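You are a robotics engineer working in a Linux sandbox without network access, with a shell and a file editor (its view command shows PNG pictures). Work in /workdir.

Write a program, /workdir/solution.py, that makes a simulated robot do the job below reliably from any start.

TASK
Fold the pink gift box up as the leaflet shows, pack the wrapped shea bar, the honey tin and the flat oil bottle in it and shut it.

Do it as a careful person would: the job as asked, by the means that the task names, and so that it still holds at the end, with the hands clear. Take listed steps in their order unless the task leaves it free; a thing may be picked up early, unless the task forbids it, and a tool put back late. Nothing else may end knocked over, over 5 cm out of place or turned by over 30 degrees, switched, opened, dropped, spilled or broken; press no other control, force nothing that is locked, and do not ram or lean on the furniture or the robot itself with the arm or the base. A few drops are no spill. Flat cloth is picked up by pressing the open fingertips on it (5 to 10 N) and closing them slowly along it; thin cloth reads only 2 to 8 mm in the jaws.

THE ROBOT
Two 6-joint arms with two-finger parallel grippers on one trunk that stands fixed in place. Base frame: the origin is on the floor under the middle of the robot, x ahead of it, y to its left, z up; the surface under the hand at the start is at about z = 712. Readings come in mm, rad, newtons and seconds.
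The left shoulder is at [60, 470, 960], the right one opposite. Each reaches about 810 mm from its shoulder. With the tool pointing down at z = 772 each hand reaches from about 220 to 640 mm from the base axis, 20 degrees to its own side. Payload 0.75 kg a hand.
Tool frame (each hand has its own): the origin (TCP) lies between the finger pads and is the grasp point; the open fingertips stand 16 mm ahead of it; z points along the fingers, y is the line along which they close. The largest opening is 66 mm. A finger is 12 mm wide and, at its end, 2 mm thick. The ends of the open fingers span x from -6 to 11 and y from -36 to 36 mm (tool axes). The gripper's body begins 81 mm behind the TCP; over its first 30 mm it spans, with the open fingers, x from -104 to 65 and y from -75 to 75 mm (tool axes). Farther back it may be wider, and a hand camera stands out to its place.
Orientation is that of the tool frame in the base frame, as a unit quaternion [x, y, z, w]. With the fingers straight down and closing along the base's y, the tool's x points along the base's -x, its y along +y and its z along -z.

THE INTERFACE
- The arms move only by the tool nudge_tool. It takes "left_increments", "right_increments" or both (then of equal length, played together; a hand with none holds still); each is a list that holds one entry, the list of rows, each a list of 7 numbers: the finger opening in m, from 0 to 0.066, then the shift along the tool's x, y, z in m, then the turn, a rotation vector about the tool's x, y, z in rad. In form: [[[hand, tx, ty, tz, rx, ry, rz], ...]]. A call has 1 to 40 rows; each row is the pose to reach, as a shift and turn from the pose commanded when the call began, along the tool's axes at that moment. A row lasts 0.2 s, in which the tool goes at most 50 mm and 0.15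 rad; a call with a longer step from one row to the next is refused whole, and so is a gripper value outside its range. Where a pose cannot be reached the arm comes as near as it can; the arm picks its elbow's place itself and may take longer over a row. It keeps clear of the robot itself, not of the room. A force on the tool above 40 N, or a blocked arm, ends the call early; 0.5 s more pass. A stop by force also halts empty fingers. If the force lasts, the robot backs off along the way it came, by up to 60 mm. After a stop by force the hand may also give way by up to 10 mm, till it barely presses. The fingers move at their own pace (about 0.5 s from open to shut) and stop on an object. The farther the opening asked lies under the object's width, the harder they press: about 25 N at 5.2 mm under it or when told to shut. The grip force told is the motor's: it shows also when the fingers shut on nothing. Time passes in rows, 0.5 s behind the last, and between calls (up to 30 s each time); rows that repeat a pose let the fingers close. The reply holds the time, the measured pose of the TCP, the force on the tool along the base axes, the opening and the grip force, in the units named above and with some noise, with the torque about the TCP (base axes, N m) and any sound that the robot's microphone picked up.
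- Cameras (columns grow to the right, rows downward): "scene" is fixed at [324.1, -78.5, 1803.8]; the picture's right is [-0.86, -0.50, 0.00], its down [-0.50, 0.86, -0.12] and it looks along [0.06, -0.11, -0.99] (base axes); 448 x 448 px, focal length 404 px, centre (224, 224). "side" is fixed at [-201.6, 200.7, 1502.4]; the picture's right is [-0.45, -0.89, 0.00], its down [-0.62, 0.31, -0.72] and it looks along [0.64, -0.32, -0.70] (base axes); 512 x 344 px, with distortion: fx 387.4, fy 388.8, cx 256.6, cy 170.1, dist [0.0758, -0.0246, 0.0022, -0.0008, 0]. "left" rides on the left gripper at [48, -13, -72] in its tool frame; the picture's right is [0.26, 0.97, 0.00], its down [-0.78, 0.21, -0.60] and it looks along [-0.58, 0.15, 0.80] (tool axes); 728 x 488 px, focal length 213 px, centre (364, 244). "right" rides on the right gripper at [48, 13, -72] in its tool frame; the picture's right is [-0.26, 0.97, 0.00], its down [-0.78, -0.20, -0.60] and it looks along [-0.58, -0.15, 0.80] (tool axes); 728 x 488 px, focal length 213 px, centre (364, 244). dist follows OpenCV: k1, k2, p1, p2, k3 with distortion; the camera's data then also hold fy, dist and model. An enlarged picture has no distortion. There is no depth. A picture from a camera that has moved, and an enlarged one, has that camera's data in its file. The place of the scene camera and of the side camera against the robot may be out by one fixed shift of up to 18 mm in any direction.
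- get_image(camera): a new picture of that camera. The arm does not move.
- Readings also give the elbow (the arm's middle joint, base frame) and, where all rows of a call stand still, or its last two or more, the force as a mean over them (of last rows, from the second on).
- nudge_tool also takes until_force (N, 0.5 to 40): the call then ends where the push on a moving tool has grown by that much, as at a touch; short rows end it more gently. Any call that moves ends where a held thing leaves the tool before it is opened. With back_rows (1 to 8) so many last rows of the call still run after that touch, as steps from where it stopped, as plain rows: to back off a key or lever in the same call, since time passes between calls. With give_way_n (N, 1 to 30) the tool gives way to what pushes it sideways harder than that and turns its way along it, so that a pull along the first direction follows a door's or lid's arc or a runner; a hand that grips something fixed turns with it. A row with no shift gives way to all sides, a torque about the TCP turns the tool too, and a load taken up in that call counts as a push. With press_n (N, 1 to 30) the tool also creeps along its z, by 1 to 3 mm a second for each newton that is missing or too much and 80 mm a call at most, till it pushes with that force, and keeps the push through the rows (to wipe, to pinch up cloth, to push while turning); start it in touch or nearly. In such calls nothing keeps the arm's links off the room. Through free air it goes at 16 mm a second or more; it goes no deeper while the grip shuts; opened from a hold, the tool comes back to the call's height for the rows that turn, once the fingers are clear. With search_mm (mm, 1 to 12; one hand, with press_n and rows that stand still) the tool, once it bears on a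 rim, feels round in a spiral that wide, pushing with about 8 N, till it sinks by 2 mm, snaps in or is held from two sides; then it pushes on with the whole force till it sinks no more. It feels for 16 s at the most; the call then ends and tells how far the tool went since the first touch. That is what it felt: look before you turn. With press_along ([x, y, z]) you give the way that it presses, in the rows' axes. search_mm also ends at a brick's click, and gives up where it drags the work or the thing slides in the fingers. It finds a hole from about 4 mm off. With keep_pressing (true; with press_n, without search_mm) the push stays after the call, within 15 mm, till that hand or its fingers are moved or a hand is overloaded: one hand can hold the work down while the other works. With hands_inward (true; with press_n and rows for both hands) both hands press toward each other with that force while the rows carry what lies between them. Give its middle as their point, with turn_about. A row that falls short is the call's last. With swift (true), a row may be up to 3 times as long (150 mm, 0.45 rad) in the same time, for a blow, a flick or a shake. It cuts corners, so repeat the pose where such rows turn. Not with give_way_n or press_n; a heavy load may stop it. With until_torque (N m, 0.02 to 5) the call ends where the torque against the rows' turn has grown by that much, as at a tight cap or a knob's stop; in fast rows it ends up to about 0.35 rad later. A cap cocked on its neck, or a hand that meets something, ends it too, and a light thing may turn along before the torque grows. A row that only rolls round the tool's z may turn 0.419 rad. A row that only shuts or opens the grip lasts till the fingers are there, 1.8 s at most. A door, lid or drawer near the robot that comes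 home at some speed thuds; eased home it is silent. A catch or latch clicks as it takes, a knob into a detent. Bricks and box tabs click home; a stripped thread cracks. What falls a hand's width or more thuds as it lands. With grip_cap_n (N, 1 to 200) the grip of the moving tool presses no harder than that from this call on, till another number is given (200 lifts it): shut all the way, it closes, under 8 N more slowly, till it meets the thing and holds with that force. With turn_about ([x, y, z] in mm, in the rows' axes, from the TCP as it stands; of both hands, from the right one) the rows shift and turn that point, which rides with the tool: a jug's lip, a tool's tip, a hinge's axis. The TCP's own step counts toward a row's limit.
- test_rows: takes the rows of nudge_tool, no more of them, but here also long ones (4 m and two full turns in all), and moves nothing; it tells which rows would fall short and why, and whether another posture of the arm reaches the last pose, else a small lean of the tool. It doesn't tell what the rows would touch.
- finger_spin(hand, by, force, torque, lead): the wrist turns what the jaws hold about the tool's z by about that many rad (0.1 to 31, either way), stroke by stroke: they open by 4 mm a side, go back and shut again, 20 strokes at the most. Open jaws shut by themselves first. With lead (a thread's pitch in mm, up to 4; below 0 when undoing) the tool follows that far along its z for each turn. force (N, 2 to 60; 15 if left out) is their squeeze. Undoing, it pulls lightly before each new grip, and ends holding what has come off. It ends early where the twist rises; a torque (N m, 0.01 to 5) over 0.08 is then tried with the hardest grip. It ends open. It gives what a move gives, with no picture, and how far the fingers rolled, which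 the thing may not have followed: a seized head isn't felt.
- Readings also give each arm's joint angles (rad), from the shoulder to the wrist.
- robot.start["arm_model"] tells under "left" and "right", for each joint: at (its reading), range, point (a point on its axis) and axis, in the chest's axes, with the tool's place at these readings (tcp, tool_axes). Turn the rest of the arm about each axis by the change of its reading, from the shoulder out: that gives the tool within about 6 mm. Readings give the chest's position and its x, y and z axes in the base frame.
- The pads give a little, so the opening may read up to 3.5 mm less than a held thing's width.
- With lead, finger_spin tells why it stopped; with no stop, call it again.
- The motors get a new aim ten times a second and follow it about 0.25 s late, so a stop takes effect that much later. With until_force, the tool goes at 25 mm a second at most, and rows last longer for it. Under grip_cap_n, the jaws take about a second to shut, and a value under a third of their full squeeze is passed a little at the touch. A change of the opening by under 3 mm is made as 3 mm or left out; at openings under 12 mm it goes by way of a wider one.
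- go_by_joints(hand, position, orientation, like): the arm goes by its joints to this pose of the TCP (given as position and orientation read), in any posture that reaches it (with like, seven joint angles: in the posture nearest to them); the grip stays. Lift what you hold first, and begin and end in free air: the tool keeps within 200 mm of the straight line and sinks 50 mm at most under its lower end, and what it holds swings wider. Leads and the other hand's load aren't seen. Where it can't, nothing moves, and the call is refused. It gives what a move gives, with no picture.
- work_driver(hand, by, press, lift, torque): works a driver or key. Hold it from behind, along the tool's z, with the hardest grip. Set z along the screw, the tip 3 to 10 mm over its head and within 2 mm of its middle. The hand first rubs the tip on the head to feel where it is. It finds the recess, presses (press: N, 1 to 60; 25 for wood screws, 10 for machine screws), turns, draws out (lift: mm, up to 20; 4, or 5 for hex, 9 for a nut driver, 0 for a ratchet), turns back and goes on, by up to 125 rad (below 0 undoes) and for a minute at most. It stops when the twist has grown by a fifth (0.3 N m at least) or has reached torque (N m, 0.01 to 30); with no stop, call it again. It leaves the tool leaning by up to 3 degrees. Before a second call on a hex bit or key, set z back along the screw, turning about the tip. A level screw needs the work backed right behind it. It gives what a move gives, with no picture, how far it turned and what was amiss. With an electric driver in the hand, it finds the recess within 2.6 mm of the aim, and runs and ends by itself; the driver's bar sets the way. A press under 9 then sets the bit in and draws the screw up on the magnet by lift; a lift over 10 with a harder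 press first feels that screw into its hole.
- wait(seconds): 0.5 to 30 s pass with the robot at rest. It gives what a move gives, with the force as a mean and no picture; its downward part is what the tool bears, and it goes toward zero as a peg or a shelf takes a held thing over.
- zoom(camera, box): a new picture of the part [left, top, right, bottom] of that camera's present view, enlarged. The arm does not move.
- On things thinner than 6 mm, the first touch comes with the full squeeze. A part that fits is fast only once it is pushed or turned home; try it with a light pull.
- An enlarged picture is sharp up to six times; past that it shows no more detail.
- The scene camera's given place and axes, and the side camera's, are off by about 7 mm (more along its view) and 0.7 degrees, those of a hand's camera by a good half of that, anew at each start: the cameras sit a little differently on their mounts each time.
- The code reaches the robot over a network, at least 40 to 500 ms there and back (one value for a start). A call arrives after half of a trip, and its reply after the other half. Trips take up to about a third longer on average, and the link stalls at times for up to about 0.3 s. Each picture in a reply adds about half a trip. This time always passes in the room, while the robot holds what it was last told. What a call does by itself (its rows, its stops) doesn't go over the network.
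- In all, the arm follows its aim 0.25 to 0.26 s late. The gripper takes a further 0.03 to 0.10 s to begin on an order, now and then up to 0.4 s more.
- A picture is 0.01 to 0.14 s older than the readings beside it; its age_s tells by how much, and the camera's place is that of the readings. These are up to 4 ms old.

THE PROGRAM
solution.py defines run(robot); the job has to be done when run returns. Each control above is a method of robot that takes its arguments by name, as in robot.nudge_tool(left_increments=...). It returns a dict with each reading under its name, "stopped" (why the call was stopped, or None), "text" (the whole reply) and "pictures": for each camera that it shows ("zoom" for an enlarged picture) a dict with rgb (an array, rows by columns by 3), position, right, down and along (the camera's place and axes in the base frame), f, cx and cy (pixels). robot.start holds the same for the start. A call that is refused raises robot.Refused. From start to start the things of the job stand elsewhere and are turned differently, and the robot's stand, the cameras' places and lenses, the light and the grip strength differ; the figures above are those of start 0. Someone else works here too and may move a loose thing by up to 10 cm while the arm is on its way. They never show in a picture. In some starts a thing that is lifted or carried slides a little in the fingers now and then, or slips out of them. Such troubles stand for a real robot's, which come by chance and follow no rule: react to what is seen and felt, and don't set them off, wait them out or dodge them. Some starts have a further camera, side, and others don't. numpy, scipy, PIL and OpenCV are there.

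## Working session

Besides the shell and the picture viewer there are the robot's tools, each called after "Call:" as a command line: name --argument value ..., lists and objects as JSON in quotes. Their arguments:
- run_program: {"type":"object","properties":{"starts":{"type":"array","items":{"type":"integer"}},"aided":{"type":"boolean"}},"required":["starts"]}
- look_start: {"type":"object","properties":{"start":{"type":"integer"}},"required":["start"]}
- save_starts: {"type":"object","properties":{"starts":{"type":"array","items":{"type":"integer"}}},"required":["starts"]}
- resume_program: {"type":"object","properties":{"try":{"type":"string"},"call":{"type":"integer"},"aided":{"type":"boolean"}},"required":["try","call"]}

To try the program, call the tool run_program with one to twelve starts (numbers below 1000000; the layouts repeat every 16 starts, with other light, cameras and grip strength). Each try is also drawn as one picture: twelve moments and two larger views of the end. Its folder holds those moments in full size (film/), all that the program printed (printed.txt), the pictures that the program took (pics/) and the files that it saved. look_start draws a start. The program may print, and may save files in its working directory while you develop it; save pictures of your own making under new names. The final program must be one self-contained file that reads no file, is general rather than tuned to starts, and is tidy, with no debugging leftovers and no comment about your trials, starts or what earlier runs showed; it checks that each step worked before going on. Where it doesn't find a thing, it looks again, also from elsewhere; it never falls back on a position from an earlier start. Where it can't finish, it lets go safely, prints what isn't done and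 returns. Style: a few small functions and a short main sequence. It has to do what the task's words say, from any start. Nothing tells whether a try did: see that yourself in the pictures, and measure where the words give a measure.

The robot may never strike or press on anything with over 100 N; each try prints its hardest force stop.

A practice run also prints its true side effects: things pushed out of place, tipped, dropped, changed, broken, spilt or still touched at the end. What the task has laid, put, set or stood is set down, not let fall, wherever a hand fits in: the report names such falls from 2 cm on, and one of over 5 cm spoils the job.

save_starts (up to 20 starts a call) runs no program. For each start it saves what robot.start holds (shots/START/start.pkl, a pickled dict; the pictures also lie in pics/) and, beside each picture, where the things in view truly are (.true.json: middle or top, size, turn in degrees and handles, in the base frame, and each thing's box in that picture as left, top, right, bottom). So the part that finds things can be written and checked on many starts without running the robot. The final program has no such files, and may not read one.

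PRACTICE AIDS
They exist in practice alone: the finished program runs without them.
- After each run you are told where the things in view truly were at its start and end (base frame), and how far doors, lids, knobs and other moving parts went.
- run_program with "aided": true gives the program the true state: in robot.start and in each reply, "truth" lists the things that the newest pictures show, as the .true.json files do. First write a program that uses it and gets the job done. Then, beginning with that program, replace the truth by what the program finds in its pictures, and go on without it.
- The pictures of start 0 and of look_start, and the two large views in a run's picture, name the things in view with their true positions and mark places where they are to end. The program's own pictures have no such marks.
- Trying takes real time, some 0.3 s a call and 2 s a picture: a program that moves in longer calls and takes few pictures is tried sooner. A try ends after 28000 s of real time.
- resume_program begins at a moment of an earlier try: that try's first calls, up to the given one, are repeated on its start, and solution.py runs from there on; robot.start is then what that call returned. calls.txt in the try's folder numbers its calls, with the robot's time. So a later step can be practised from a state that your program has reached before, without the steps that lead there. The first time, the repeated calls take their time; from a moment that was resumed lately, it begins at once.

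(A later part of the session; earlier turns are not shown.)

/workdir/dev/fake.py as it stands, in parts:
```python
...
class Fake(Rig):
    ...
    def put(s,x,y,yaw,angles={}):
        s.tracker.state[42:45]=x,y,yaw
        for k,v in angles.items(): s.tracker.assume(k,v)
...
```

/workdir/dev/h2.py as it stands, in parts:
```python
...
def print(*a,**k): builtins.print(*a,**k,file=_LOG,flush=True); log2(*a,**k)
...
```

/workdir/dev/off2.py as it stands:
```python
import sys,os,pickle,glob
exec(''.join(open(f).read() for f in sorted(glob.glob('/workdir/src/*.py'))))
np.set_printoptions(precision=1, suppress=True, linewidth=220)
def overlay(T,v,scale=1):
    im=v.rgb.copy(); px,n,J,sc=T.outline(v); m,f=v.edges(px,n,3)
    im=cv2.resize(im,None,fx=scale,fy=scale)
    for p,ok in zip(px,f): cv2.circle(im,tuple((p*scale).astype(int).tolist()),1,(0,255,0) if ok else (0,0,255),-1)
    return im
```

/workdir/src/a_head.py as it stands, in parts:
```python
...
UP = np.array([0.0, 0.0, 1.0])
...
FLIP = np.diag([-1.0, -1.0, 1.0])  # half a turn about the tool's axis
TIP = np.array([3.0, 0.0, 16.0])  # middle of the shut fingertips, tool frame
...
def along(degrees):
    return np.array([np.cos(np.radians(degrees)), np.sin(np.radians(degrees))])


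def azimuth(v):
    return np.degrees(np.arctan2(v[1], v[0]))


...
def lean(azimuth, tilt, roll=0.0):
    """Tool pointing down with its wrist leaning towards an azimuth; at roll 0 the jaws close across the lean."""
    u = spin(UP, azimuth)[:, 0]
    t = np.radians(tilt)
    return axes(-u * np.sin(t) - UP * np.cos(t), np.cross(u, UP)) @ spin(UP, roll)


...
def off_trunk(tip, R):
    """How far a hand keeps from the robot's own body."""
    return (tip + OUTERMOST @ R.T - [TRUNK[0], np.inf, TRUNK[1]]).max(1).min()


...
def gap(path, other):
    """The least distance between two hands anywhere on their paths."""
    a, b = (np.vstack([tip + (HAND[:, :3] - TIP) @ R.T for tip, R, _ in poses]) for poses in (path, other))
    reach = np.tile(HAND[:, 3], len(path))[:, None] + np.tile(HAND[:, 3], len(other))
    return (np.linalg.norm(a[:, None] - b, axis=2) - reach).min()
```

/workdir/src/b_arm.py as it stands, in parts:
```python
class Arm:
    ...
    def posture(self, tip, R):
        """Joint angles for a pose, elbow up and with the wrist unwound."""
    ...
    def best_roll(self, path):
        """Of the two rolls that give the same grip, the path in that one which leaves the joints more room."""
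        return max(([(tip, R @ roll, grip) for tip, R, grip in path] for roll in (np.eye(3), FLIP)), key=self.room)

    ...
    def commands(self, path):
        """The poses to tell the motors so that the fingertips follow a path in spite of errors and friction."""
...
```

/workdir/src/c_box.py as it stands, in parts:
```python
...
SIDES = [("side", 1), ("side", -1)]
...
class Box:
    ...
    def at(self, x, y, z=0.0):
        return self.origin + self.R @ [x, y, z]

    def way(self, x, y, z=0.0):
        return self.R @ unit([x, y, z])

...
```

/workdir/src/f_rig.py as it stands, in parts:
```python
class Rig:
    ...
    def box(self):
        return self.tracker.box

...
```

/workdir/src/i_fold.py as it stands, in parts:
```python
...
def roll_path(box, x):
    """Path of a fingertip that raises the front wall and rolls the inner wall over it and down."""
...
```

```bash
cd /workdir && cat > /tmp/s.py <<'E'
exec(open('/workdir/dev/fake.py').read())
g=Fake(); L,R=g.arms; g.put(362,-24,180,dict.fromkeys(SIDES,85)); box=g.box
def cmd(arm,tip,M,f):
    arm.aim_q=arm.posture(tip,M); arm.push=-f*UP; p,Q,_=arm.commands([(tip,M,0)])[0]; return p+Q@TIP,Q
out=[]
for xl in (-54,-62):
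  path=L.best_roll(roll_path(box,xl)); M=path[-1][1]; print(xl,'left x axis',M[:,0],L.room(path),[round(L.room([(p,Q@f,w) for p,Q,w in path]),2) for f in (np.eye(3),FLIP)])
  lp=[(box.at(xl,-68.3,z),M,0) for z in (18,54,66)]
  for x,az,t,roll in product((40,50,60,68,76),range(-30,121,15),(10,20,30,40),range(0,360,15)):
    Q=lean(azimuth(box.way(*along(az))),t,roll); tip=box.at(x,-65,54)
    gp=gap(lp,[(tip,Q,0)])
    if gp<15 or off_trunk(tip,Q)<10: continue
    tr=off_trunk(*cmd(R,tip-3*UP,Q,26)); 
    if tr>5:
        room=R.room([(tip,Q,0)])
        if room>0.1: out.append((min(gp-12,tr),xl,x,az,t,roll,round(gp),round(tr),round(room,2)))
for o in sorted(out,reverse=True)[:14]: print(o)
Q=lean(azimuth(box.way(1,0)),20,270); tip=box.at(68,-64,54); print('now',gap(lp,[(tip,Q,0)]),off_trunk(tip,Q),off_trunk(*cmd(R,tip-3*UP,Q,26)),cmd(R,tip-3*UP,Q,26)[0]-tip)
E
python3 /tmp/s.py
```

```text
-54 left x axis [-1.  0.  0.] 0.18111448490831772 [np.float64(0.18), np.float64(-1.01)]
-62 left x axis [-1.  0.  0.] 0.15905741535740892 [np.float64(0.16), np.float64(-1.0)]
(np.float64(22.499423330345735), -62, 50, -15, 30, 300, 36, 22, np.float64(0.18))
(np.float64(22.168139806730267), -62, 76, 90, 40, 180, 37, 22, np.float64(0.14))
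(np.float64(21.287319025537457), -62, 76, 90, 40, 0, 33, 22, np.float64(0.14))
(np.float64(20.01999769079808), -62, 50, 30, 30, 75, 32, 21, np.float64(0.3))
(np.float64(19.63802876110212), -62, 60, -15, 20, 300, 32, 21, np.float64(0.21))
(np.float64(19.22074611645678), -62, 50, 45, 30, 75, 31, 30, np.float64(0.2))
(np.float64(19.112931593907675), -54, 76, 90, 40, 180, 31, 26, np.float64(0.14))
(np.float64(19.112931593907675), -62, 68, 90, 40, 180, 31, 34, np.float64(0.15))
(np.float64(18.98216911953199), -62, 68, 30, 20, 75, 33, 19, np.float64(0.23))
(np.float64(18.901537929151516), -62, 50, 30, 30, 60, 35, 19, np.float64(0.28))
(np.float64(18.863341256117565), -62, 76, 90, 40, 195, 37, 19, np.float64(0.13))
(np.float64(18.66758692009188), -62, 60, 0, 20, 45, 31, 19, np.float64(0.28))
(np.float64(18.620779961286132), -62, 60, 15, 20, 60, 31, 20, np.float64(0.28))
(np.float64(18.554394456865083), -62, 50, 15, 30, 60, 35, 19, np.float64(0.27))
now 23.460124720138026 10.347099538467006 3.9056953684067253 [ -8.4 -10.3 -22.3]
```

```bash
cd /workdir; wc -l src/*.py; cat src/a_head.py src/b_arm.py src/c_box.py
```

```text
  110 src/a_head.py
  147 src/b_arm.py
  103 src/c_box.py
  217 src/d_sight.py
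   62 src/e_items.py
  149 src/f_rig.py
  101 src/g_look.py
  173 src/h_carry.py
  340 src/i_fold.py
   29 src/z_main.py
 1431 total
from contextlib import suppress
from itertools import compress, islice, product

import cv2
import numpy as np
from scipy.ndimage import map_coordinates
from scipy.spatial.transform import Rotation

UP = np.array([0.0, 0.0, 1.0])
TABLE = 712.0
CARD = 3.0
FLIP = np.diag([-1.0, -1.0, 1.0])  # half a turn about the tool's axis
TIP = np.array([3.0, 0.0, 16.0])  # middle of the shut fingertips, tool frame
BODY = np.array([[x, side * y, -81] for x, y in ((-104, 30), (-20, 75), (20, 75), (65, 30)) for side in (-1, 1)])
OUTERMOST = np.vstack([BODY, [(3, -42, 16), (3, 42, 16), (-108, 0, -135), (42, 0, -154), (0, 42, -154), (0, -42, -154)]]) - TIP
TRUNK = (180, 860)  # the robot's own body lies behind this x and below this z
DECK = (192, 800)  # its deck hides what lies behind this x and below this z
JOINTS = [0, 1, 3, 4, 5, 6]
DEAD_BAND = np.radians([0.27, 0.13, 0.19, 0.14, 0.1, 0.33])  # lag of each unloaded joint through friction
STIFFNESS = 1000 * np.array([70, 265, 210, 78, 55, 10])  # of each joint, N mm per rad
HAND = np.array([(0, y, -96, 24) for y in (-55, -20, 20, 55)] + [(0, y, -50, 22) for y in (-25, 25)]  # as balls
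                + [(-45, 0, -105, 30), (-78, 0, -105, 34), (46, 0, -85, 27), (0, 0, -140, 40), (0, 0, -190, 40)])
FINGERS = np.array([(364, 184), (170, 212), (90, 330), (60, 420), (0, 420), (0, 488),  # hidden in a hand's picture
                    (728, 488), (728, 420), (668, 420), (638, 330), (558, 212)])


class Failed(Exception):
    """A step could not be done."""


class Stopped(Failed):
    """A move did not run its course."""


def unit(v):
    v = np.asarray(v, float)
    return v / np.linalg.norm(v)


def along(degrees):
    return np.array([np.cos(np.radians(degrees)), np.sin(np.radians(degrees))])


def azimuth(v):
    return np.degrees(np.arctan2(v[1], v[0]))


def turn(rotvec):
    return cv2.Rodrigues(np.asarray(rotvec, float))[0]


def turn_of(R):
    return Rotation.from_matrix(R).as_rotvec()


def spin(axis, degrees):
    return turn(unit(axis) * np.radians(degrees))


def axes(z, y):
    z = unit(z)
    y = unit(y - z * (z @ y))
    return np.column_stack([np.cross(y, z), y, z])


def lean(azimuth, tilt, roll=0.0):
    """Tool pointing down with its wrist leaning towards an azimuth; at roll 0 the jaws close across the lean."""
    u = spin(UP, azimuth)[:, 0]
    t = np.radians(tilt)
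    return axes(-u * np.sin(t) - UP * np.cos(t), np.cross(u, UP)) @ spin(UP, roll)


def swung(pose, point, axis, degrees, grip=None):
    """A pose turned about a line."""
    R = spin(axis, degrees)
    return point + R @ (pose[0] - point), R @ pose[1], pose[2] if grip is None else grip


def rows_between(a, b, shift, angle):
    """How many steps of at most that shift and angle lead from one pose to another."""
    return int(max(np.linalg.norm(b[0] - a[0]) / shift, np.linalg.norm(turn_of(b[1] @ a[1].T)) / angle)) + 1


def between(a, b, steps):
    """Evenly spaced poses after a, up to b."""
    swing = turn_of(b[1] @ a[1].T)
    return [(a[0] + (b[0] - a[0]) * t, turn(swing * t) @ a[1], b[2]) for t in np.arange(1, steps + 1) / steps]


def through(stages, steps):
    """Evenly spaced rows of numbers that lead through the given ones."""
    legs = zip(stages, stages[1:], np.broadcast_to(steps, len(stages) - 1))
    return np.vstack([np.linspace(a, b, count, endpoint=False) for a, b, count in legs] + [stages[-1]])


def off_trunk(tip, R):
    """How far a hand keeps from the robot's own body."""
    return (tip + OUTERMOST @ R.T - [TRUNK[0], np.inf, TRUNK[1]]).max(1).min()


def spared(tip, R, margin):
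    """The nearest place above and ahead at which a hand keeps that far from the robot's own body."""
    return tip + max(0, margin - off_trunk(tip, R)) * np.array([1, 0, 1])


def gap(path, other):
    """The least distance between two hands anywhere on their paths."""
    a, b = (np.vstack([tip + (HAND[:, :3] - TIP) @ R.T for tip, R, _ in poses]) for poses in (path, other))
    reach = np.tile(HAND[:, 3], len(path))[:, None] + np.tile(HAND[:, 3], len(other))
    return (np.linalg.norm(a[:, None] - b, axis=2) - reach).min()


class Arm:
    """One arm: its kinematics, the error of its readings and the pose it was last told."""

    def __init__(self, name, start):
        model = start["arm_model"][name]
        chest = np.array(start["chest position"], float)
        self.name = name
        self.side = 1 if name == "left" else -1
        self.eye = np.array([48, -13 * self.side, -72]) - TIP  # its camera, from the fingertips
        self.rest = np.array(model["at"])[JOINTS]
        self.range = np.array(model["range"])[JOINTS] + [0.04, -0.04]
        self.range[[2, 4], 0] = 0.22  # clear of the stretched elbow and of the straight wrist
        self.points = np.array(model["point"])[JOINTS] + chest
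        self.axes = np.array([unit(model["axis"][j]) for j in JOINTS])
        self.tcp = np.array(model["tcp"]) + chest
        self.tool = Rotation.from_matrix(np.array(model["tool_axes"]).T).as_matrix()
        self.error = np.zeros(18)  # joint zeros, base shift and turn, camera shift and turn
        self.update(start)
        self.push = np.zeros(3)  # force that the fingertips are to exert
        self.aim = (None, None, 66.0)
        self.rest_here()

    def update(self, reply):
        self.read = (np.array(reply[self.name + "_position"], float),
                     Rotation.from_quat(reply[self.name + "_orientation"]).as_matrix())
        self.q = np.array(reply[self.name + "_joint angles"])[JOINTS]
        self.width = reply[self.name + "_gripper_width"]
        self.squeeze = reply[self.name + "_gripper_force"]
        self.force = np.array(reply[self.name + "_force"], float)

    def chain(self, q):
        """TCP, tool axes, and a point and the direction of each joint's axis."""
        R, shift, points, directions = np.eye(3), np.zeros(3), [], []
        for point, axis, angle in zip(self.points, self.axes, q - self.rest):
            points.append(R @ point + shift)
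            directions.append(R @ axis)
            step = turn(axis * angle)
            shift = shift + R @ (point - step @ point)
            R = R @ step
        return R @ self.tcp + shift, R @ self.tool, np.array(points), np.array(directions)

    def effect(self, q, point):
        """How joint angles and a shift and turn of the arm's base move a point that rides on the tool."""
        _, _, points, directions = self.chain(q)
        eye = np.eye(3)
        return np.block([[np.cross(directions, point - points).T, eye, np.cross(eye, point - points[1]).T],
                         [directions.T, 0 * eye, eye]])

    def true_chain(self, q):
        p, R, points, directions = self.chain(q + self.error[:6])
        tilt = turn(self.error[9:12])
        return tilt @ (p - points[1]) + points[1] + self.error[6:9], tilt @ R, points, directions

    def corrected(self, read, q):
        """The true TCP and tool axes behind a reading."""
        p, R = self.chain(q)[:2]
        true_p, true_R = self.true_chain(q)[:2]
        return read[0] + true_p - p, true_R @ R.T @ read[1]

    def pose(self):
        """Where the fingertips truly are, and the tool's axes."""
        p, R = self.corrected(self.read, self.q)
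        return p + R @ TIP, R

    def solve(self, tip, R, q, bounded=False):
        """Joint angles near q that put the fingertips there, and by how much they miss.

        Bounded, the joints keep inside their ranges, and the tool rather leans than misses its place."""
        low, high = self.range.T if bounded else (-9, 9)
        weight = 30 if bounded else 200
        for _ in range(40):
            q = np.clip(q, low, high)
            p, now, points, directions = self.true_chain(q)
            p = p + now @ TIP
            miss = np.r_[tip - p, weight * turn_of(R @ now.T)]
            J = np.vstack([np.cross(directions, p - points).T, weight * directions.T])
            J = J * ~((q <= low) & (miss @ J < 0) | (q >= high) & (miss @ J > 0))
            step = np.linalg.solve(J.T @ J + 9 * np.eye(6), J.T @ miss)
            if np.abs(step).max() < 5e-5:
                break
            q = q + step * min(1, 0.4 / np.abs(step).max())
        return np.clip(q, low, high), np.linalg.norm(miss)

    def posture(self, tip, R):
        """Joint angles for a pose, elbow up and with the wrist unwound."""
        away = tip - 216 * R[:, 2] - self.points[1]
        ahead = self.tcp - self.points[1]
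        waist = self.rest[0] + np.arctan2(away[1], away[0]) - np.arctan2(ahead[1], ahead[0])
        q = np.array([waist, 0.6, 1.2, 0.0, 1.2, 0.0])
        q[5] = turn_of(self.chain(q)[1].T @ R)[2] * np.sign(self.axes[5] @ self.tool[:, 2])
        q = self.solve(tip, R, q)[0]
        return (q + np.pi) % (2 * np.pi) - np.pi

    def stretch(self, pose):
        """The distance from shoulder to wrist, as a share of the most."""
        wrist = pose[0] - 216 * pose[1][:, 2]
        return np.linalg.norm(wrist - self.points[1]) / np.linalg.norm(np.diff(self.points[[1, 2, 4]], axis=0), axis=1).sum()

    def room(self, path):
        """How far, in rad, a path keeps from the ends of the joints' ranges; below zero if it is out of reach."""
        q, least = self.posture(*path[0][:2]), np.inf
        for tip, R, _ in path:
            q, miss = self.solve(tip, R, q)
            least = min(least, (q - self.range[:, 0]).min(), (self.range[:, 1] - q).min(), 1 - miss, off_trunk(tip, R) / 100)
        return least

    def best_roll(self, path):
        """Of the two rolls that give the same grip, the path in that one which leaves the joints more room."""
        return max(([(tip, R @ roll, grip) for tip, R, grip in path] for roll in (np.eye(3), FLIP)), key=self.room)

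    def trail(self):
        return np.linalg.norm(self.pose()[0] - self.aim[0])

    def sag(self, q):
        """How far each joint gives under the arm's own weight."""
        p, R, points, directions = self.chain(q)
        weights = ((points[2], 9.1, 2), (points[4], 4.9, 3), (p - 90 * R[:, 2] - 2 * R[:, 0], 2.6, 6))
        return sum((np.cross(at - points, -weight * UP) * directions).sum(1) * (np.arange(6) < borne)
                   for at, weight, borne in weights) / STIFFNESS

    def rest_here(self):
        """Guesses from the readings what the motors aim at, as is needed after a stop."""
        self.told, self.sure = self.chain(self.q - self.sag(self.q))[:2], False
        self.aim_q, self.lag, self.strain = self.q, np.zeros(6), np.zeros(6)
        self.aim = (*self.pose(), self.aim[2])

    def line(self, tip=None, R=None, grip=None, speed=30, start=None):
        """Evenly spaced poses from the present aim (or from start) to a new one."""
        start = start or self.aim
        end = [old if new is None else new for old, new in zip(start, (tip, R, grip))]
        return between(start, end, rows_between(start, end, speed, min(0.11, speed / 100)))

    def commands(self, path):
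        """The poses to tell the motors so that the fingertips follow a path in spite of errors and friction."""
        out = []
        for tip, R, grip in path:
            q, miss = self.solve(tip, R, self.aim_q)
            if miss > 1 or (np.minimum(q - self.range[:, 0], self.range[:, 1] - q) < 0).any():
                q = self.solve(tip, R, self.aim_q, bounded=True)[0]
            strain = self.effect(q, tip)[:3, :6].T @ self.push / STIFFNESS
            self.lag = np.clip(self.lag + (q + strain - self.aim_q - self.strain) / np.radians(0.15), -1, 1)
            self.aim_q, self.strain = q, strain
            sag = self.sag(q)
            out.append((*self.chain(q + strain - sag + self.lag * (DEAD_BAND + 0.56 * np.abs(sag)))[:2], grip))
        return out


def mirrored(half):
    return half + [(-x, y) for x, y in half[::-1]]


def blank():
    """The panels of the flat blank: parent, a point of the crease, the way out from the crease, and outline."""
    panels = {
        "base": (None, None, None, mirrored([(86.5, -71.7), (86.5, 71.6)])),
        "front": ("base", (0, -71.7), (0, -1), mirrored([(87.5, -119.8), (87.5, -71.7)])),
        "top": ("front", (0, -119.8), (0, -1), mirrored([(83.3, -126.7), (83.5, -119.8)])),
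        "inner": ("top", (0, -126.7), (0, -1), mirrored(
            [(29.5, -172.5), (31, -175.5), (63.5, -175.5), (65, -172.5), (80.7, -172.5), (83.3, -126.7)])),
        "back": ("base", (0, 71.6), (0, 1), mirrored([(87.5, 71.6), (87.5, 119.5)])),
        "lid": ("back", (0, 119.5), (0, 1), mirrored([(83, 119.5), (83, 252.4)])),
        "flap": ("lid", (0, 252.4), (0, 1), mirrored([(77, 252.4), (66, 294.5)]))}
    for sx in (1, -1):
        def half(outline):
            return [(sx * x, y) for x, y in outline[::sx]]
        panels["side", sx] = ("base", (86.5 * sx, 0), (sx, 0), half([(86.5, -69), (134.8, -69), (134.8, 69), (86.5, 69)]))
        panels["ear", sx, -1] = (("side", sx), (0, -68), (0, -1), half(
            [(89.5, -128), (122.8, -128), (132.8, -108), (132.8, -68), (89.5, -68)]))
        panels["ear", sx, 1] = (("side", sx), (0, 68), (0, 1), half(
            [(89.5, 68), (132.8, 68), (132.8, 104.5), (122.8, 124.3), (89.5, 124.3)]))
        panels["wing", sx] = ("lid", (82.2 * sx, 0), (sx, 0), half(
            [(82.2, 126.5), (90, 129.5), (97, 134.5), (104, 141.5), (113, 155), (121.5, 170), (121.5, 232), (82.2, 247.5)]))
    return panels


def rim(outline):
    """Points every 4 mm along an outline, with the outward direction at each."""
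    rows = []
    for a, b in zip(np.array(outline), np.roll(outline, -1, 0)):
        way, length = unit(b - a), np.linalg.norm(b - a)
        rows += [(*(a + way * s), 0, way[1], -way[0], 0) for s in np.arange(2 + length % 4 / 2, length - 1.9, 4)]
    return np.array(rows)


PANELS = blank()
CREASES = list(PANELS)[1:]
RIMS = {name: rim(panel[3]) for name, panel in PANELS.items()}
SIDES = [("side", 1), ("side", -1)]
LOCKED = ["front", "top", "inner", ("ear", 1, -1), ("ear", -1, -1), *SIDES]  # what the tabs hold in place
FLAPS = {"inner": (48.5, [(0, -124)]), "flap": (42, [(0, 252.4)]),  # how long each is, and where its crease may be worked
         **{("side", sx): (48.3, [(86.5 * sx, y) for y in (0, 22, -22, 44, -44)]) for sx in (1, -1)},
         **{("wing", sx): (39.3, [(82.2 * sx, 200)]) for sx in (1, -1)}}


class Box:
    """Place and folds of the box; its frame has x to its right, y to its back and its origin under the base's middle."""

    def __init__(self, x, y, yaw, angles=None):
        self.origin, self.yaw, self.R = np.array([x, y, TABLE]), yaw, spin(UP, yaw)
        self.angles = angles or dict.fromkeys(CREASES, 0.0)

    def at(self, x, y, z=0.0):
        return self.origin + self.R @ [x, y, z]

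    def way(self, x, y, z=0.0):
        return self.R @ unit([x, y, z])

    def frames(self):
        """For each panel, the turn and shift that lead from the flat blank to the room, and the creases that carry it."""
        frames = {"base": (self.R, self.at(0, 0, CARD / 2), {})}
        for name in CREASES:
            parent, point, out, _ = PANELS[name]
            R, shift, creases = frames[parent]
            point, axis = np.array([*point, 0]), np.array([out[1], -out[0], 0])
            fold = turn(axis * np.radians(self.angles[name]))
            frames[name] = (R @ fold, shift + R @ (point - fold @ point), {**creases, name: (shift + R @ point, R @ axis)})
        return frames

    def faces(self):
        """The corners of both faces of every panel."""
        return [np.array(PANELS[name][3]) @ R[:, :2].T + shift + side * CARD / 2 * R[:, 2]
                for name, (R, shift, _) in self.frames().items() for side in (-1, 1)]

    def rims(self):
        return np.vstack([RIMS[name][:, :3] @ R.T + shift for name, (R, shift, _) in self.frames().items()])

    def cover(self):
        """Points of the table that lie under the box."""
        middles = [face.mean(0) for face in self.faces()[::2]]
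        return np.vstack([self.rims()[::2], middles])[:, :2]

    def local(self, points):
        """Points on the table as seen in the box's frame."""
        return (points - self.origin[:2]) @ self.R[:2, :2]

    def on(self, name, point, folds, tool=np.eye(3)):
        """Where a point and axes that ride on a panel of the blank come to be with some creases folded otherwise."""
        R, shift, _ = Box(*self.origin[:2], self.yaw, {**self.angles, **folds}).frames()[name]
        return R @ point + shift, R @ tool

    def towards(self, goal, share):
        """The box that share of the way to another place."""
        x, y, _ = self.origin + share * (goal.origin - self.origin)
        return Box(x, y, self.yaw + share * ((goal.yaw - self.yaw + 180) % 360 - 180), self.angles)


SIDE_PLACE = Box(385, -105, 180)  # here the right hand reaches both sides
WORKPLACE = Box(362, -24, 180)  # here both hands reach all the rest
```

```bash
cd /workdir; cat src/f_rig.py src/g_look.py
```

```text
class Rig:
    """Both arms, the cameras, and what is known about the box and the things to pack."""

    def __init__(self, robot):
        self.robot = robot
        self.left, self.right = self.arms = Arm("left", robot.start), Arm("right", robot.start)
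        self.scene = View(robot.start["pictures"]["scene"])
        self.tracker, self.items, self.clicks = Tracker(self.arms), gifts(), 0

    @property
    def box(self):
        return self.tracker.box

    def other(self, arm):
        return self.right if arm is self.left else self.left

    def leeway(self, arm, path):
        """How well a path keeps within the arm's reach and clear of the other hand; below zero if it does not."""
        return min(arm.room(path), (gap(path, [self.other(arm).aim]) - 15) / 300)

    def call(self, tool, **arguments):
        reply = getattr(self.robot, tool)(**arguments)
        self.clicks += reply["text"].count("click")
        if "left_position" in reply:
            for arm in self.arms:
                arm.update(reply)
        return reply

    def play(self, paths, **options):
        """Runs the arms along their paths together."""
        count = max(len(path) for path in paths.values())
        plans = {arm: arm.commands(path + path[-1:] * (count - len(path))) for arm, path in paths.items()}
        rows = {arm: [arm.told] for arm in paths}
        for step in range(count):
            parts = max(rows_between(rows[arm][-1], plans[arm][step], 48, 0.145) for arm in paths)
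            for arm in paths:
                rows[arm] += between(rows[arm][-1], plans[arm][step], parts)
        for first in range(1, max(map(len, rows.values())), 40):
            for arm in paths:
                p0, R0 = arm.told[:2]
                options[arm.name + "_increments"] = [[
                    [float(np.clip(grip, 0, 66)) / 1000, *((p - p0) @ R0 / 1000).tolist(), *turn_of(R0.T @ R).tolist()]
                    for p, R, grip in rows[arm][first:first + 40]]]
            reply = self.call("nudge_tool", **options)
            for arm in paths:
                arm.told, arm.aim = rows[arm][:first + 40][-1], paths[arm][-1]
                arm.sure &= "out of reach" not in reply["text"]
            if reply["stopped"]:
                for arm in self.arms:
                    arm.rest_here()
                    arm.push = 0 * UP
                raise Stopped(reply["stopped"])

    def move(self, arm, tip=None, R=None, grip=None, speed=30, hold=0, **options):
        path = arm.line(tip, R, grip, speed)
        self.play({arm: path + path[-1:] * hold}, **options)

    def resync(self, arm):
        """Gives the motors a known aim again, in free air."""
        if arm.room([arm.aim]) > 0.1:
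            p, R = arm.told[:2]
            self.call("go_by_joints", hand=arm.name, position=p.tolist(), like=np.insert(arm.q, 2, 0).tolist(),
                      orientation=Rotation.from_matrix(R).as_quat().tolist())
            arm.sure = True

    def travel(self, arm, tip, R, grip=None, over=None):
        """Goes up, across above the box while the wrist turns the way its joints allow, and down to a pose."""
        if arm.push.any():
            self.withdraw(arm)
        over = over or max(self.box.rims()[:, 2].max() + 40, TABLE + 70)
        start, end = np.r_[arm.aim[0][:2], max(over, arm.aim[0][2])], np.r_[tip[:2], max(over, tip[2])]
        grip = arm.aim[2] if grip is None else grip
        path = arm.line(start)
        q0, q1 = arm.solve(start, arm.aim[1], arm.aim_q, bounded=True)[0], arm.posture(end, R)
        steps = int(max(np.linalg.norm(end - start) / 35, np.abs(q1 - q0).max() / 0.12)) + 1
        for t in np.arange(1, steps + 1) / steps:
            p, M = arm.true_chain(q0 + (q1 - q0) * t)[:2]
            p = np.r_[(p + M @ TIP)[:2], start[2] + t * (end[2] - start[2])]
            path.append((spared(p, M, 12), M, grip))
        if not arm.sure:
            self.play({arm: path})
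            self.resync(arm)
            path = [arm.aim]
        self.play({arm: path + arm.line(tip, R, start=path[-1], speed=20)})

    def follow(self, arm, path, most=25):
        """Follows a path against a springy load, pushing the harder the farther the fingertips trail."""
        for first in range(0, len(path), 2):
            self.play({arm: path[first:first + 2]})
            J = arm.effect(arm.q, arm.aim[0])[:3, :6]
            arm.push = arm.push + 0.8 * np.linalg.solve(J / STIFFNESS @ J.T + 0.3 * np.eye(3), arm.aim[0] - arm.pose()[0])
            arm.push = arm.push * min(1, most / max(np.linalg.norm(arm.push), 1))

    def guarded(self, arm, path, rows=3):
        """Follows a path and stops if something holds the hand back."""
        for first in range(0, len(path), rows):
            self.play({arm: path[first:first + rows]})
            if arm.trail() > 14:
                raise Stopped(f"the {arm.name} hand was held back")

    def touch(self, arm, tip, R, grip, force=3):
        """Lowers the hand onto what lies at that pose; returns the shift to where it was met."""
        self.move(arm, tip + 7 * UP, R, grip, speed=15)
        arm.push = -force * UP
        self.move(arm, tip, speed=4, hold=1)
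        return (arm.pose()[0] - tip) * UP

    def press(self, arm, tip, R, grip, force):
        self.travel(arm, tip + 25 * UP, R, grip)
        rise = self.touch(arm, tip, R, grip)
        arm.push = -force * UP
        self.move(arm, tip + rise, hold=1)

    def withdraw(self, arm, grip=None):
        """Eases off, opens as far as told and draws the fingers back along themselves."""
        arm.push = 0 * UP
        self.move(arm, grip=grip, hold=0 if grip is None else 2)
        self.move(arm, spared(arm.aim[0] - 28 * arm.aim[1][:, 2], arm.aim[1], 3), speed=12)

    def park(self, *arms):
        for arm in arms:
            tip = np.array([260, 400 * arm.side, 1000])
            if np.linalg.norm(arm.aim[0] - tip) > 40:
                self.travel(arm, tip, lean(90 * arm.side, 0, 90 * arm.side))

    def let_go(self):
        """Frees both hands from whatever they touch and takes them away."""
        for _ in range(3):
            with suppress(Stopped, self.robot.Refused):
                for arm in sorted(self.arms, key=lambda arm: arm.push.any()):
                    arm.rest_here()
                    arm.push = 0 * UP
                    self.move(arm, arm.aim[0] + 3 * UP, grip=min(66, arm.width + 14), hold=2)
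                    self.move(arm, spared(arm.aim[0] + 20 * UP - 15 * arm.aim[1][:, 2], arm.aim[1], 12), grip=66, speed=5)
                return self.park(*self.arms)

    def picture(self, arm):
        return View(self.call("get_image", camera=arm.name)["pictures"][arm.name], arm)

    def overview(self, x, y, half):
        """An enlarged picture of a part of the table from the scene camera, with the hands out of its way."""
        self.park(*self.arms)
        size = self.scene.rgb.shape[0]
        half = min(half * self.scene.f / (self.scene.position[2] - TABLE), size / 2)
        corner = np.clip(self.scene.project(np.array([x, y, TABLE])) - half, 0, size - 2 * half)
        reply = self.call("zoom", camera="scene", box=[int(edge) for edge in (*corner, *(corner + 2 * half))])
        return View(reply["pictures"]["zoom"])


LEANS = np.array([lean(side, tilt, roll) for tilt in (0, 20, 40) for side in range(0, 360, 45 if tilt else 360)
                  for roll in range(0, 360, 30)])


def outlook(arm, target, far, swing, tilt, roll):
    """The pose from which a hand's camera sees a target from that far, above its fingers."""
    R = lean(azimuth(arm.points[1] - target) + swing, tilt, roll)
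    return target - R @ (far * unit([-0.08, 0, 1]) + arm.eye), R, 0


def in_sight(arm, eye, points):
    """For each lean of the hand, the share of the points that show above the fingers."""
    x, y, z = ((points - eye) @ LEANS).T
    rise = (0.97 * x - 0.26 * arm.side * y) / np.maximum(z, 1)
    return np.mean((-0.38 < rise) & (rise < 0.2) & (abs(y) < 1.2 * z) & past_deck(eye, points - eye)[:, None], axis=0)


def outlooks(rig, arm, wanted, around, slant=0 * UP):
    """Poses within reach that show the wanted points at about that slant, and many of those around; the best first."""
    effort, rated = 0.1 * np.linalg.norm(turn_of(arm.aim[1].T @ LEANS), axis=1), []
    for far, x, y in product((400, 340, 280), (0, -0.3, 0.3), (0, -0.3, 0.3)):
        eye = wanted.mean(0) + far * unit(UP + slant + [x, y, 0])
        merits = 2 * in_sight(arm, eye, wanted) + 1.5 * in_sight(arm, eye, around) - effort
        merits -= 3 * abs(slant[:2] @ [x, y]) + 0.3 * np.hypot(x, y) + far / 600
        rated += [(merit, (eye - R @ arm.eye, R, 0)) for merit, R in zip(merits, LEANS)]
    return (pose for _, pose in sorted(rated, key=lambda entry: -entry[0])
            if arm.stretch(pose) < 0.97 and gap([pose], [rig.other(arm).aim]) > 50 and arm.room([pose]) > 0.1)


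def view_of(rig, arm, wanted, around, slant=0 * UP, choice=0):
    """Takes a picture of the wanted points from the best pose, or from a later choice."""
    poses = list(islice(outlooks(rig, arm, wanted, around, slant), choice + 1))
    if not poses:
        raise Failed(f"the {arm.name} camera cannot be brought there")
    rig.travel(arm, *poses[-1])
    return rig.picture(arm)


def find_box(rig):
    """Searches the whole table for the box, with the scene camera and, failing that, with the hands' cameras."""
    for arm in (None, rig.right, rig.left):
        if arm:
            rig.park(rig.other(arm))
            rig.travel(arm, *outlook(arm, np.array([380, 100 * arm.side - 100, TABLE]), 450, 0, 25, 90 * arm.side))
        view = rig.picture(arm) if arm else rig.overview(400, -120, 420)
        rig.tracker.search(view, range(0, 360, 4))
        if rig.tracker.fit([view]):
            return
    raise Failed("the box is not to be seen")


def look(rig, arm, *loose):
    """Measures anew where the box lies and how far the named creases stand; returns the box."""
    for choice in (0, 20, 0, 50):
        box = rig.box
        faces = dict(zip(box.frames(), box.faces()[::2]))
        wanted = np.vstack([faces[name] for name in loose or faces])
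        slants = [share * box.way(*PANELS[loose[0]][2]) for share in (-0.7, 0.45)] if loose else [0 * UP]
        views = [view_of(rig, arm, wanted, box.rims()[::8], slant, choice) for slant in slants]
        rig.tracker.loosen(loose)
        if rig.tracker.update(views, loose):
            return rig.box
        if choice == 20:
            find_box(rig)
    raise Failed("the box's edges are not to be made out")


def calibrate(rig):
    """Finds the flat blank, and learns from views of it how far each arm's readings are off."""
    find_box(rig)
    for arm in rig.arms:
        seen = 0
        for far, swing, tilt, roll in ((380, 0, 20, 90), (300, 35, 35, 180), (300, -35, 35, 270), (330, 0, 25, 0),
                                       (260, -20, 15, 225), (260, 20, 15, 45), (340, 0, 30, 315), (340, 0, 25, 135)):
            target = rig.box.at(0, 60) + [0, 60 * arm.side, 0]
            poses = [outlook(arm, target, far, swing, tilt + more, roll) for more in (0, 10, 20)]
            poses = [pose for pose in poses if arm.room([pose]) > 0.1]
            if poses and seen < 6:
                rig.travel(arm, *poses[0])
                seen += rig.tracker.update([rig.picture(arm)])
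        if seen < 3:
            raise Failed(f"the {arm.name} camera does not show the blank")
        rig.park(arm)


def find_items(rig):
    """Finds the things from above, and those that don't show there with the left hand's camera."""
    view = rig.overview(440, 10, 340)
    rig.tracker.loosen(())
    rig.tracker.update([view])
    missing = [item for item in rig.items if not item.find(view, np.array([450, 10]), 320, rig.items)]
    for spot in ((380, 130), (380, -20), (550, 130), (530, -20), (400, -170)):
        if missing:
            target = np.array([*spot, TABLE])
            closer = view_of(rig, rig.left, target[None], target + [(x, y, 0) for x, y in disc(90)])
            missing = [item for item in missing if not item.find(closer, target, 170, rig.items)]
    if missing:
        raise Failed(f"the {missing[0].name} is not to be seen")
    return view
```

```bash
cd /workdir; cat src/h_carry.py src/z_main.py
```

```text
def grip_pose(place, yaw, tilt, sideways, grip):
    """Fingers on both sides of a thing on the table, tilted about the line along which they close."""
    R = spin(UP, yaw) @ spin([0, 1, 0], sideways) @ spin([1, 0, 0], tilt) @ axes(-UP, np.array([1, 0, 0]))
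    return np.r_[place, TABLE + 13 + 0.3 * abs(sideways)] + 6 * R[:, 2], R, grip


def clearance(pose, points):
    """How far fingers and hand keep from the points, and the hand from low things on the table."""
    tip, R, grip = pose
    x, y, z = ((points - tip) @ R).T
    fingers = np.max([z, abs(y) - grip / 2 - 2 + 0.4 * z, x - 8, 0.36 * z - x - 9], axis=0)
    body = np.max([z + 78, abs(y) - 75, x - 62, -x - 107], axis=0)
    return min(fingers.min(), body.min(), (tip + (BODY - TIP) @ R.T)[:, 2].min() - TABLE - 22)


def obstacles(rig, item):
    """Points on the box and on the other things to pack."""
    tops = [rim(other.footprint())[:, :3] + (TABLE + 20) * UP for other in rig.items if other is not item]
    return np.vstack([rig.box.rims(), *tops])


def best_grip(arm, item, place, yaw, tilt, sideways, points):
    """A pose within reach and clear of the points that holds the thing there, at any turn if none is given."""
    yaws = [yaw] if yaw is not None and item.symmetry > 1 else azimuth(arm.points[1][:2] - place) + np.arange(0, 180, 30)
    for side in sorted({0, sideways, -sideways}, key=abs):
        poses = [grip_pose(place, y + flip, tilt, side, item.width + 7) for y in yaws for flip in (0, 180)]
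        poses = [pose for pose in poses if arm.stretch(pose) < 1 and clearance(pose, points) > -1]
        merits = [min(arm.room([pose, (pose[0] + 60 * UP, *pose[1:])]), 0.3, 0.1 + clearance(pose, points) / 50) for pose in poses]
        if max(merits, default=0) > 0.04:
            return poses[np.argmax(merits)]
    return None


def plan_move(rig, item, goals):
    """The arm and its poses at both ends for moving a thing to the first goal (place, turn) that the least tilt reaches."""
    points = obstacles(rig, item)
    tilts = sorted(product((0, 10, -10, 20, -20, 28, -28, 36, -36, 44), (0, 8)), key=lambda t: abs(t[0]) + 3 * t[1])
    for tilt, arm in product(tilts, rig.arms):
        pick = best_grip(arm, item, item.place, item.yaw, *tilt, points)
        for goal in goals if pick else ():
            put = best_grip(arm, item, *goal, *tilt, points)
            if put:
                return arm, pick, put
    return None


def sweep(box):
    """Points that the box covers on its way to the workplace, and where a finger comes at its front."""
    raised = Box(*SIDE_PLACE.origin[:2], SIDE_PLACE.yaw, {**box.angles, **dict.fromkeys(SIDES, 80)})
    boxes = [box.towards(SIDE_PLACE, share) for share in np.linspace(0, 1, 16)]
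    boxes += [raised.towards(WORKPLACE, share) for share in (0.5, 1)]
    return np.vstack([b.cover() for b in boxes] + [WORKPLACE.at(x, -200)[:2] for x in (-54, 0)])


def distance(a, b):
    """The least distance between two sets of points."""
    return np.linalg.norm(np.atleast_2d(a)[:, None] - b, axis=2).min()


def free_spots(rig, view, item, taken):
    """Goals on the bare table, away from the points taken and from the other things, the nearest first."""
    others = np.array([other.place for other in rig.items if other is not item])
    spots = [np.array(spot) for spot in product(range(260, 661, 20), range(-300, 281, 20))]
    spots = [spot for spot in spots if distance(spot, taken) > 68 and distance(spot, others) > 76]
    bare = view.bare(spots, 46)
    return [(spot, None) for spot in sorted(compress(spots, bare), key=lambda spot: np.linalg.norm(spot - item.place))]


def realigned(pose, item, was):
    """A grip pose that follows the thing from where it was thought to lie to where it is now seen."""
    place, yaw = was
    swing = (item.yaw - yaw + 90) % 180 - 90 if item.symmetry > 1 else 0
    tip, R, grip = swung(pose, np.r_[place, 0], UP, swing)
    return tip + np.r_[item.place - place, 0], R, grip


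def take(rig, arm, item, pose):
    """Looks closely at the thing from just above it and grips it; returns the pose of the grip."""
    was, item.boxed = (item.place, item.yaw), False
    rig.travel(arm, pose[0] + 48 * UP, pose[1], 66)
    if not item.find(rig.picture(arm), was[0], 62, ()) or np.linalg.norm(item.place - was[0]) > 16:
        raise Failed(f"the {item.name} is no longer where it was")
    tip, R, _ = realigned(pose, item, was)
    rig.move(arm, tip + 28 * UP, R, min(66, item.width + 13), speed=12, hold=1)
    rig.guarded(arm, arm.line(tip, speed=6), rows=6)
    rig.move(arm, grip=0, hold=5, grip_cap_n=14)
    if not -6 < arm.width - item.width < 4:
        raise Failed(f"the {item.name} is not in the fingers")
    return tip, R, pose[2]


def set_down(rig, arm, item, pose):
    """Carries the thing low to its goal and lets go once it stands."""
    tip, R, grip = pose
    rims, way = rig.box.rims(), np.linspace(arm.aim[0], tip, 30)[:, :2]
    over = rims[[distance(point[:2], way) < 65 for point in rims], 2].max(initial=TABLE + 20) + 20
    arm.push = 0 * UP
    rig.move(arm, arm.aim[0] + 20 * UP, speed=6)
    rig.travel(arm, np.r_[tip[:2], min(over, TABLE + 72)], R, over=over)
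    if abs(arm.width - item.width) > 7:
        raise Failed(f"the {item.name} has slipped from the fingers")
    item.boxed = (abs(rig.box.local(tip[:2])) < 80).all()
    tip = tip + item.boxed * CARD * UP
    rig.guarded(arm, arm.line(tip + 7 * UP, speed=8))
    if rig.touch(arm, tip, R, 0)[2] > 12:
        raise Stopped(f"the {item.name} has met something")
    arm.push = 0 * UP
    rig.move(arm, grip=grip, hold=3)
    rig.move(arm, arm.aim[0] + 30 * UP, speed=8)


def leaning(arm, point, way, least):
    """The least lean towards a side, from the given one on, at which the arm reaches a point."""
    poses = [lean(azimuth(way), tilt, roll) for tilt in range(least, 46, 5) for roll in (180, 0)]
    return max(poses, key=lambda R: min(0.06, arm.room([(point + 40 * UP, R, 66), (point, R, 66)])))


def drag(rig, arm, point, way, force):
    """Slides what lies under a point a little way along the table, with the fingertips pressed on it."""
    rig.press(arm, point, leaning(arm, point, arm.points[1] - point, 15), 20, force)
    rig.move(arm, arm.aim[0] + 55 * way, speed=8)
    rig.withdraw(arm)


def relocate(rig, view, item, goals):
    """Moves a thing to one of the goals or, where no grip reaches both, first to a handier place."""
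    move = plan_move(rig, item, goals)
    if not move:
        spots = free_spots(rig, view, item, np.vstack([rig.box.cover(), item.place]))
        move = plan_move(rig, item, sorted(spots, key=lambda goal: np.linalg.norm(goal[0] - [400, 60]))[:60])
    if move:
        arm, pick, put = move
        pick = take(rig, arm, item, pick)
        try:
            set_down(rig, arm, item, put)
        except Stopped:
            set_down(rig, arm, item, pick)
    else:
        arm = min(rig.arms, key=lambda arm: np.linalg.norm(arm.points[1][:2] - item.place))
        drag(rig, arm, np.r_[item.place, TABLE + 19], unit(np.r_[arm.points[1][:2] - item.place, 0]), 8)


def clear_the_way(rig):
    """Sets aside the things that lie where the blank has to go."""
    for _ in range(8):
        view = find_items(rig)
        taken = sweep(rig.box)
        in_the_way = [item for item in rig.items if distance(rim(item.footprint())[:, :2], taken) < 22]
        if not in_the_way:
            return
        relocate(rig, view, in_the_way[0], free_spots(rig, view, in_the_way[0], taken))
    raise Failed(f"the {in_the_way[0].name} stays in the way")


def packed(box, item, slack):
    """Whether a thing was set down near its slot and lies clear of where the lid's wings and flap come down."""
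    x, y = box.local(item.footprint()).T
    near = item.boxed and np.linalg.norm(box.local(item.place) - item.slot) < slack
    return near and abs(x).max() < 75 and -58 < y.min() and y.max() < 70


def pack(rig):
    for _ in range(9):
        view = find_items(rig)
        if all(packed(rig.box, item, 25) for item in rig.items):
            return
        outside = [item for item in rig.items if not packed(rig.box, item, 11)]
        item = min(outside, key=lambda item: np.linalg.norm(item.place - rig.box.origin[:2]))
        box = look(rig, rig.left)
        relocate(rig, view, item, [(box.at(*item.slot)[:2], box.yaw)])
    raise Failed(f"the {outside[0].name} is not in its place")


STEPS = [(calibrate, "finding the blank"), (clear_the_way, "making room for the blank"),
         (fetch_blank, "bringing the blank within reach"), (fold_sides, "raising the sides"),
         (fold_ears, "turning the ears in"), (lock_front, "locking the front wall"),
         (crease_lid, "creasing the lid's wings and flap"), (raise_back, "raising the back wall"),
         (pack, "packing the gifts"), (shut_lid, "shutting the lid")]


def attempt(rig, step, what):
    """Does a step, letting go and beginning it anew if it fails; returns whether it got done."""
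    for _ in range(6):
        try:
            step(rig)
            return True
        except (Failed, rig.robot.Refused) as trouble:
            print(f"Trouble {what}: {trouble}")
            rig.let_go()
    return False


def run(robot):
    rig = Rig(robot)
    for done, (step, what) in enumerate(STEPS):
        if not attempt(rig, step, what):
            print("Not done: " + ", ".join(what for _, what in STEPS[done:]))
            return
    rig.park(*rig.arms)
    print("The box is folded, packed and shut.")
```

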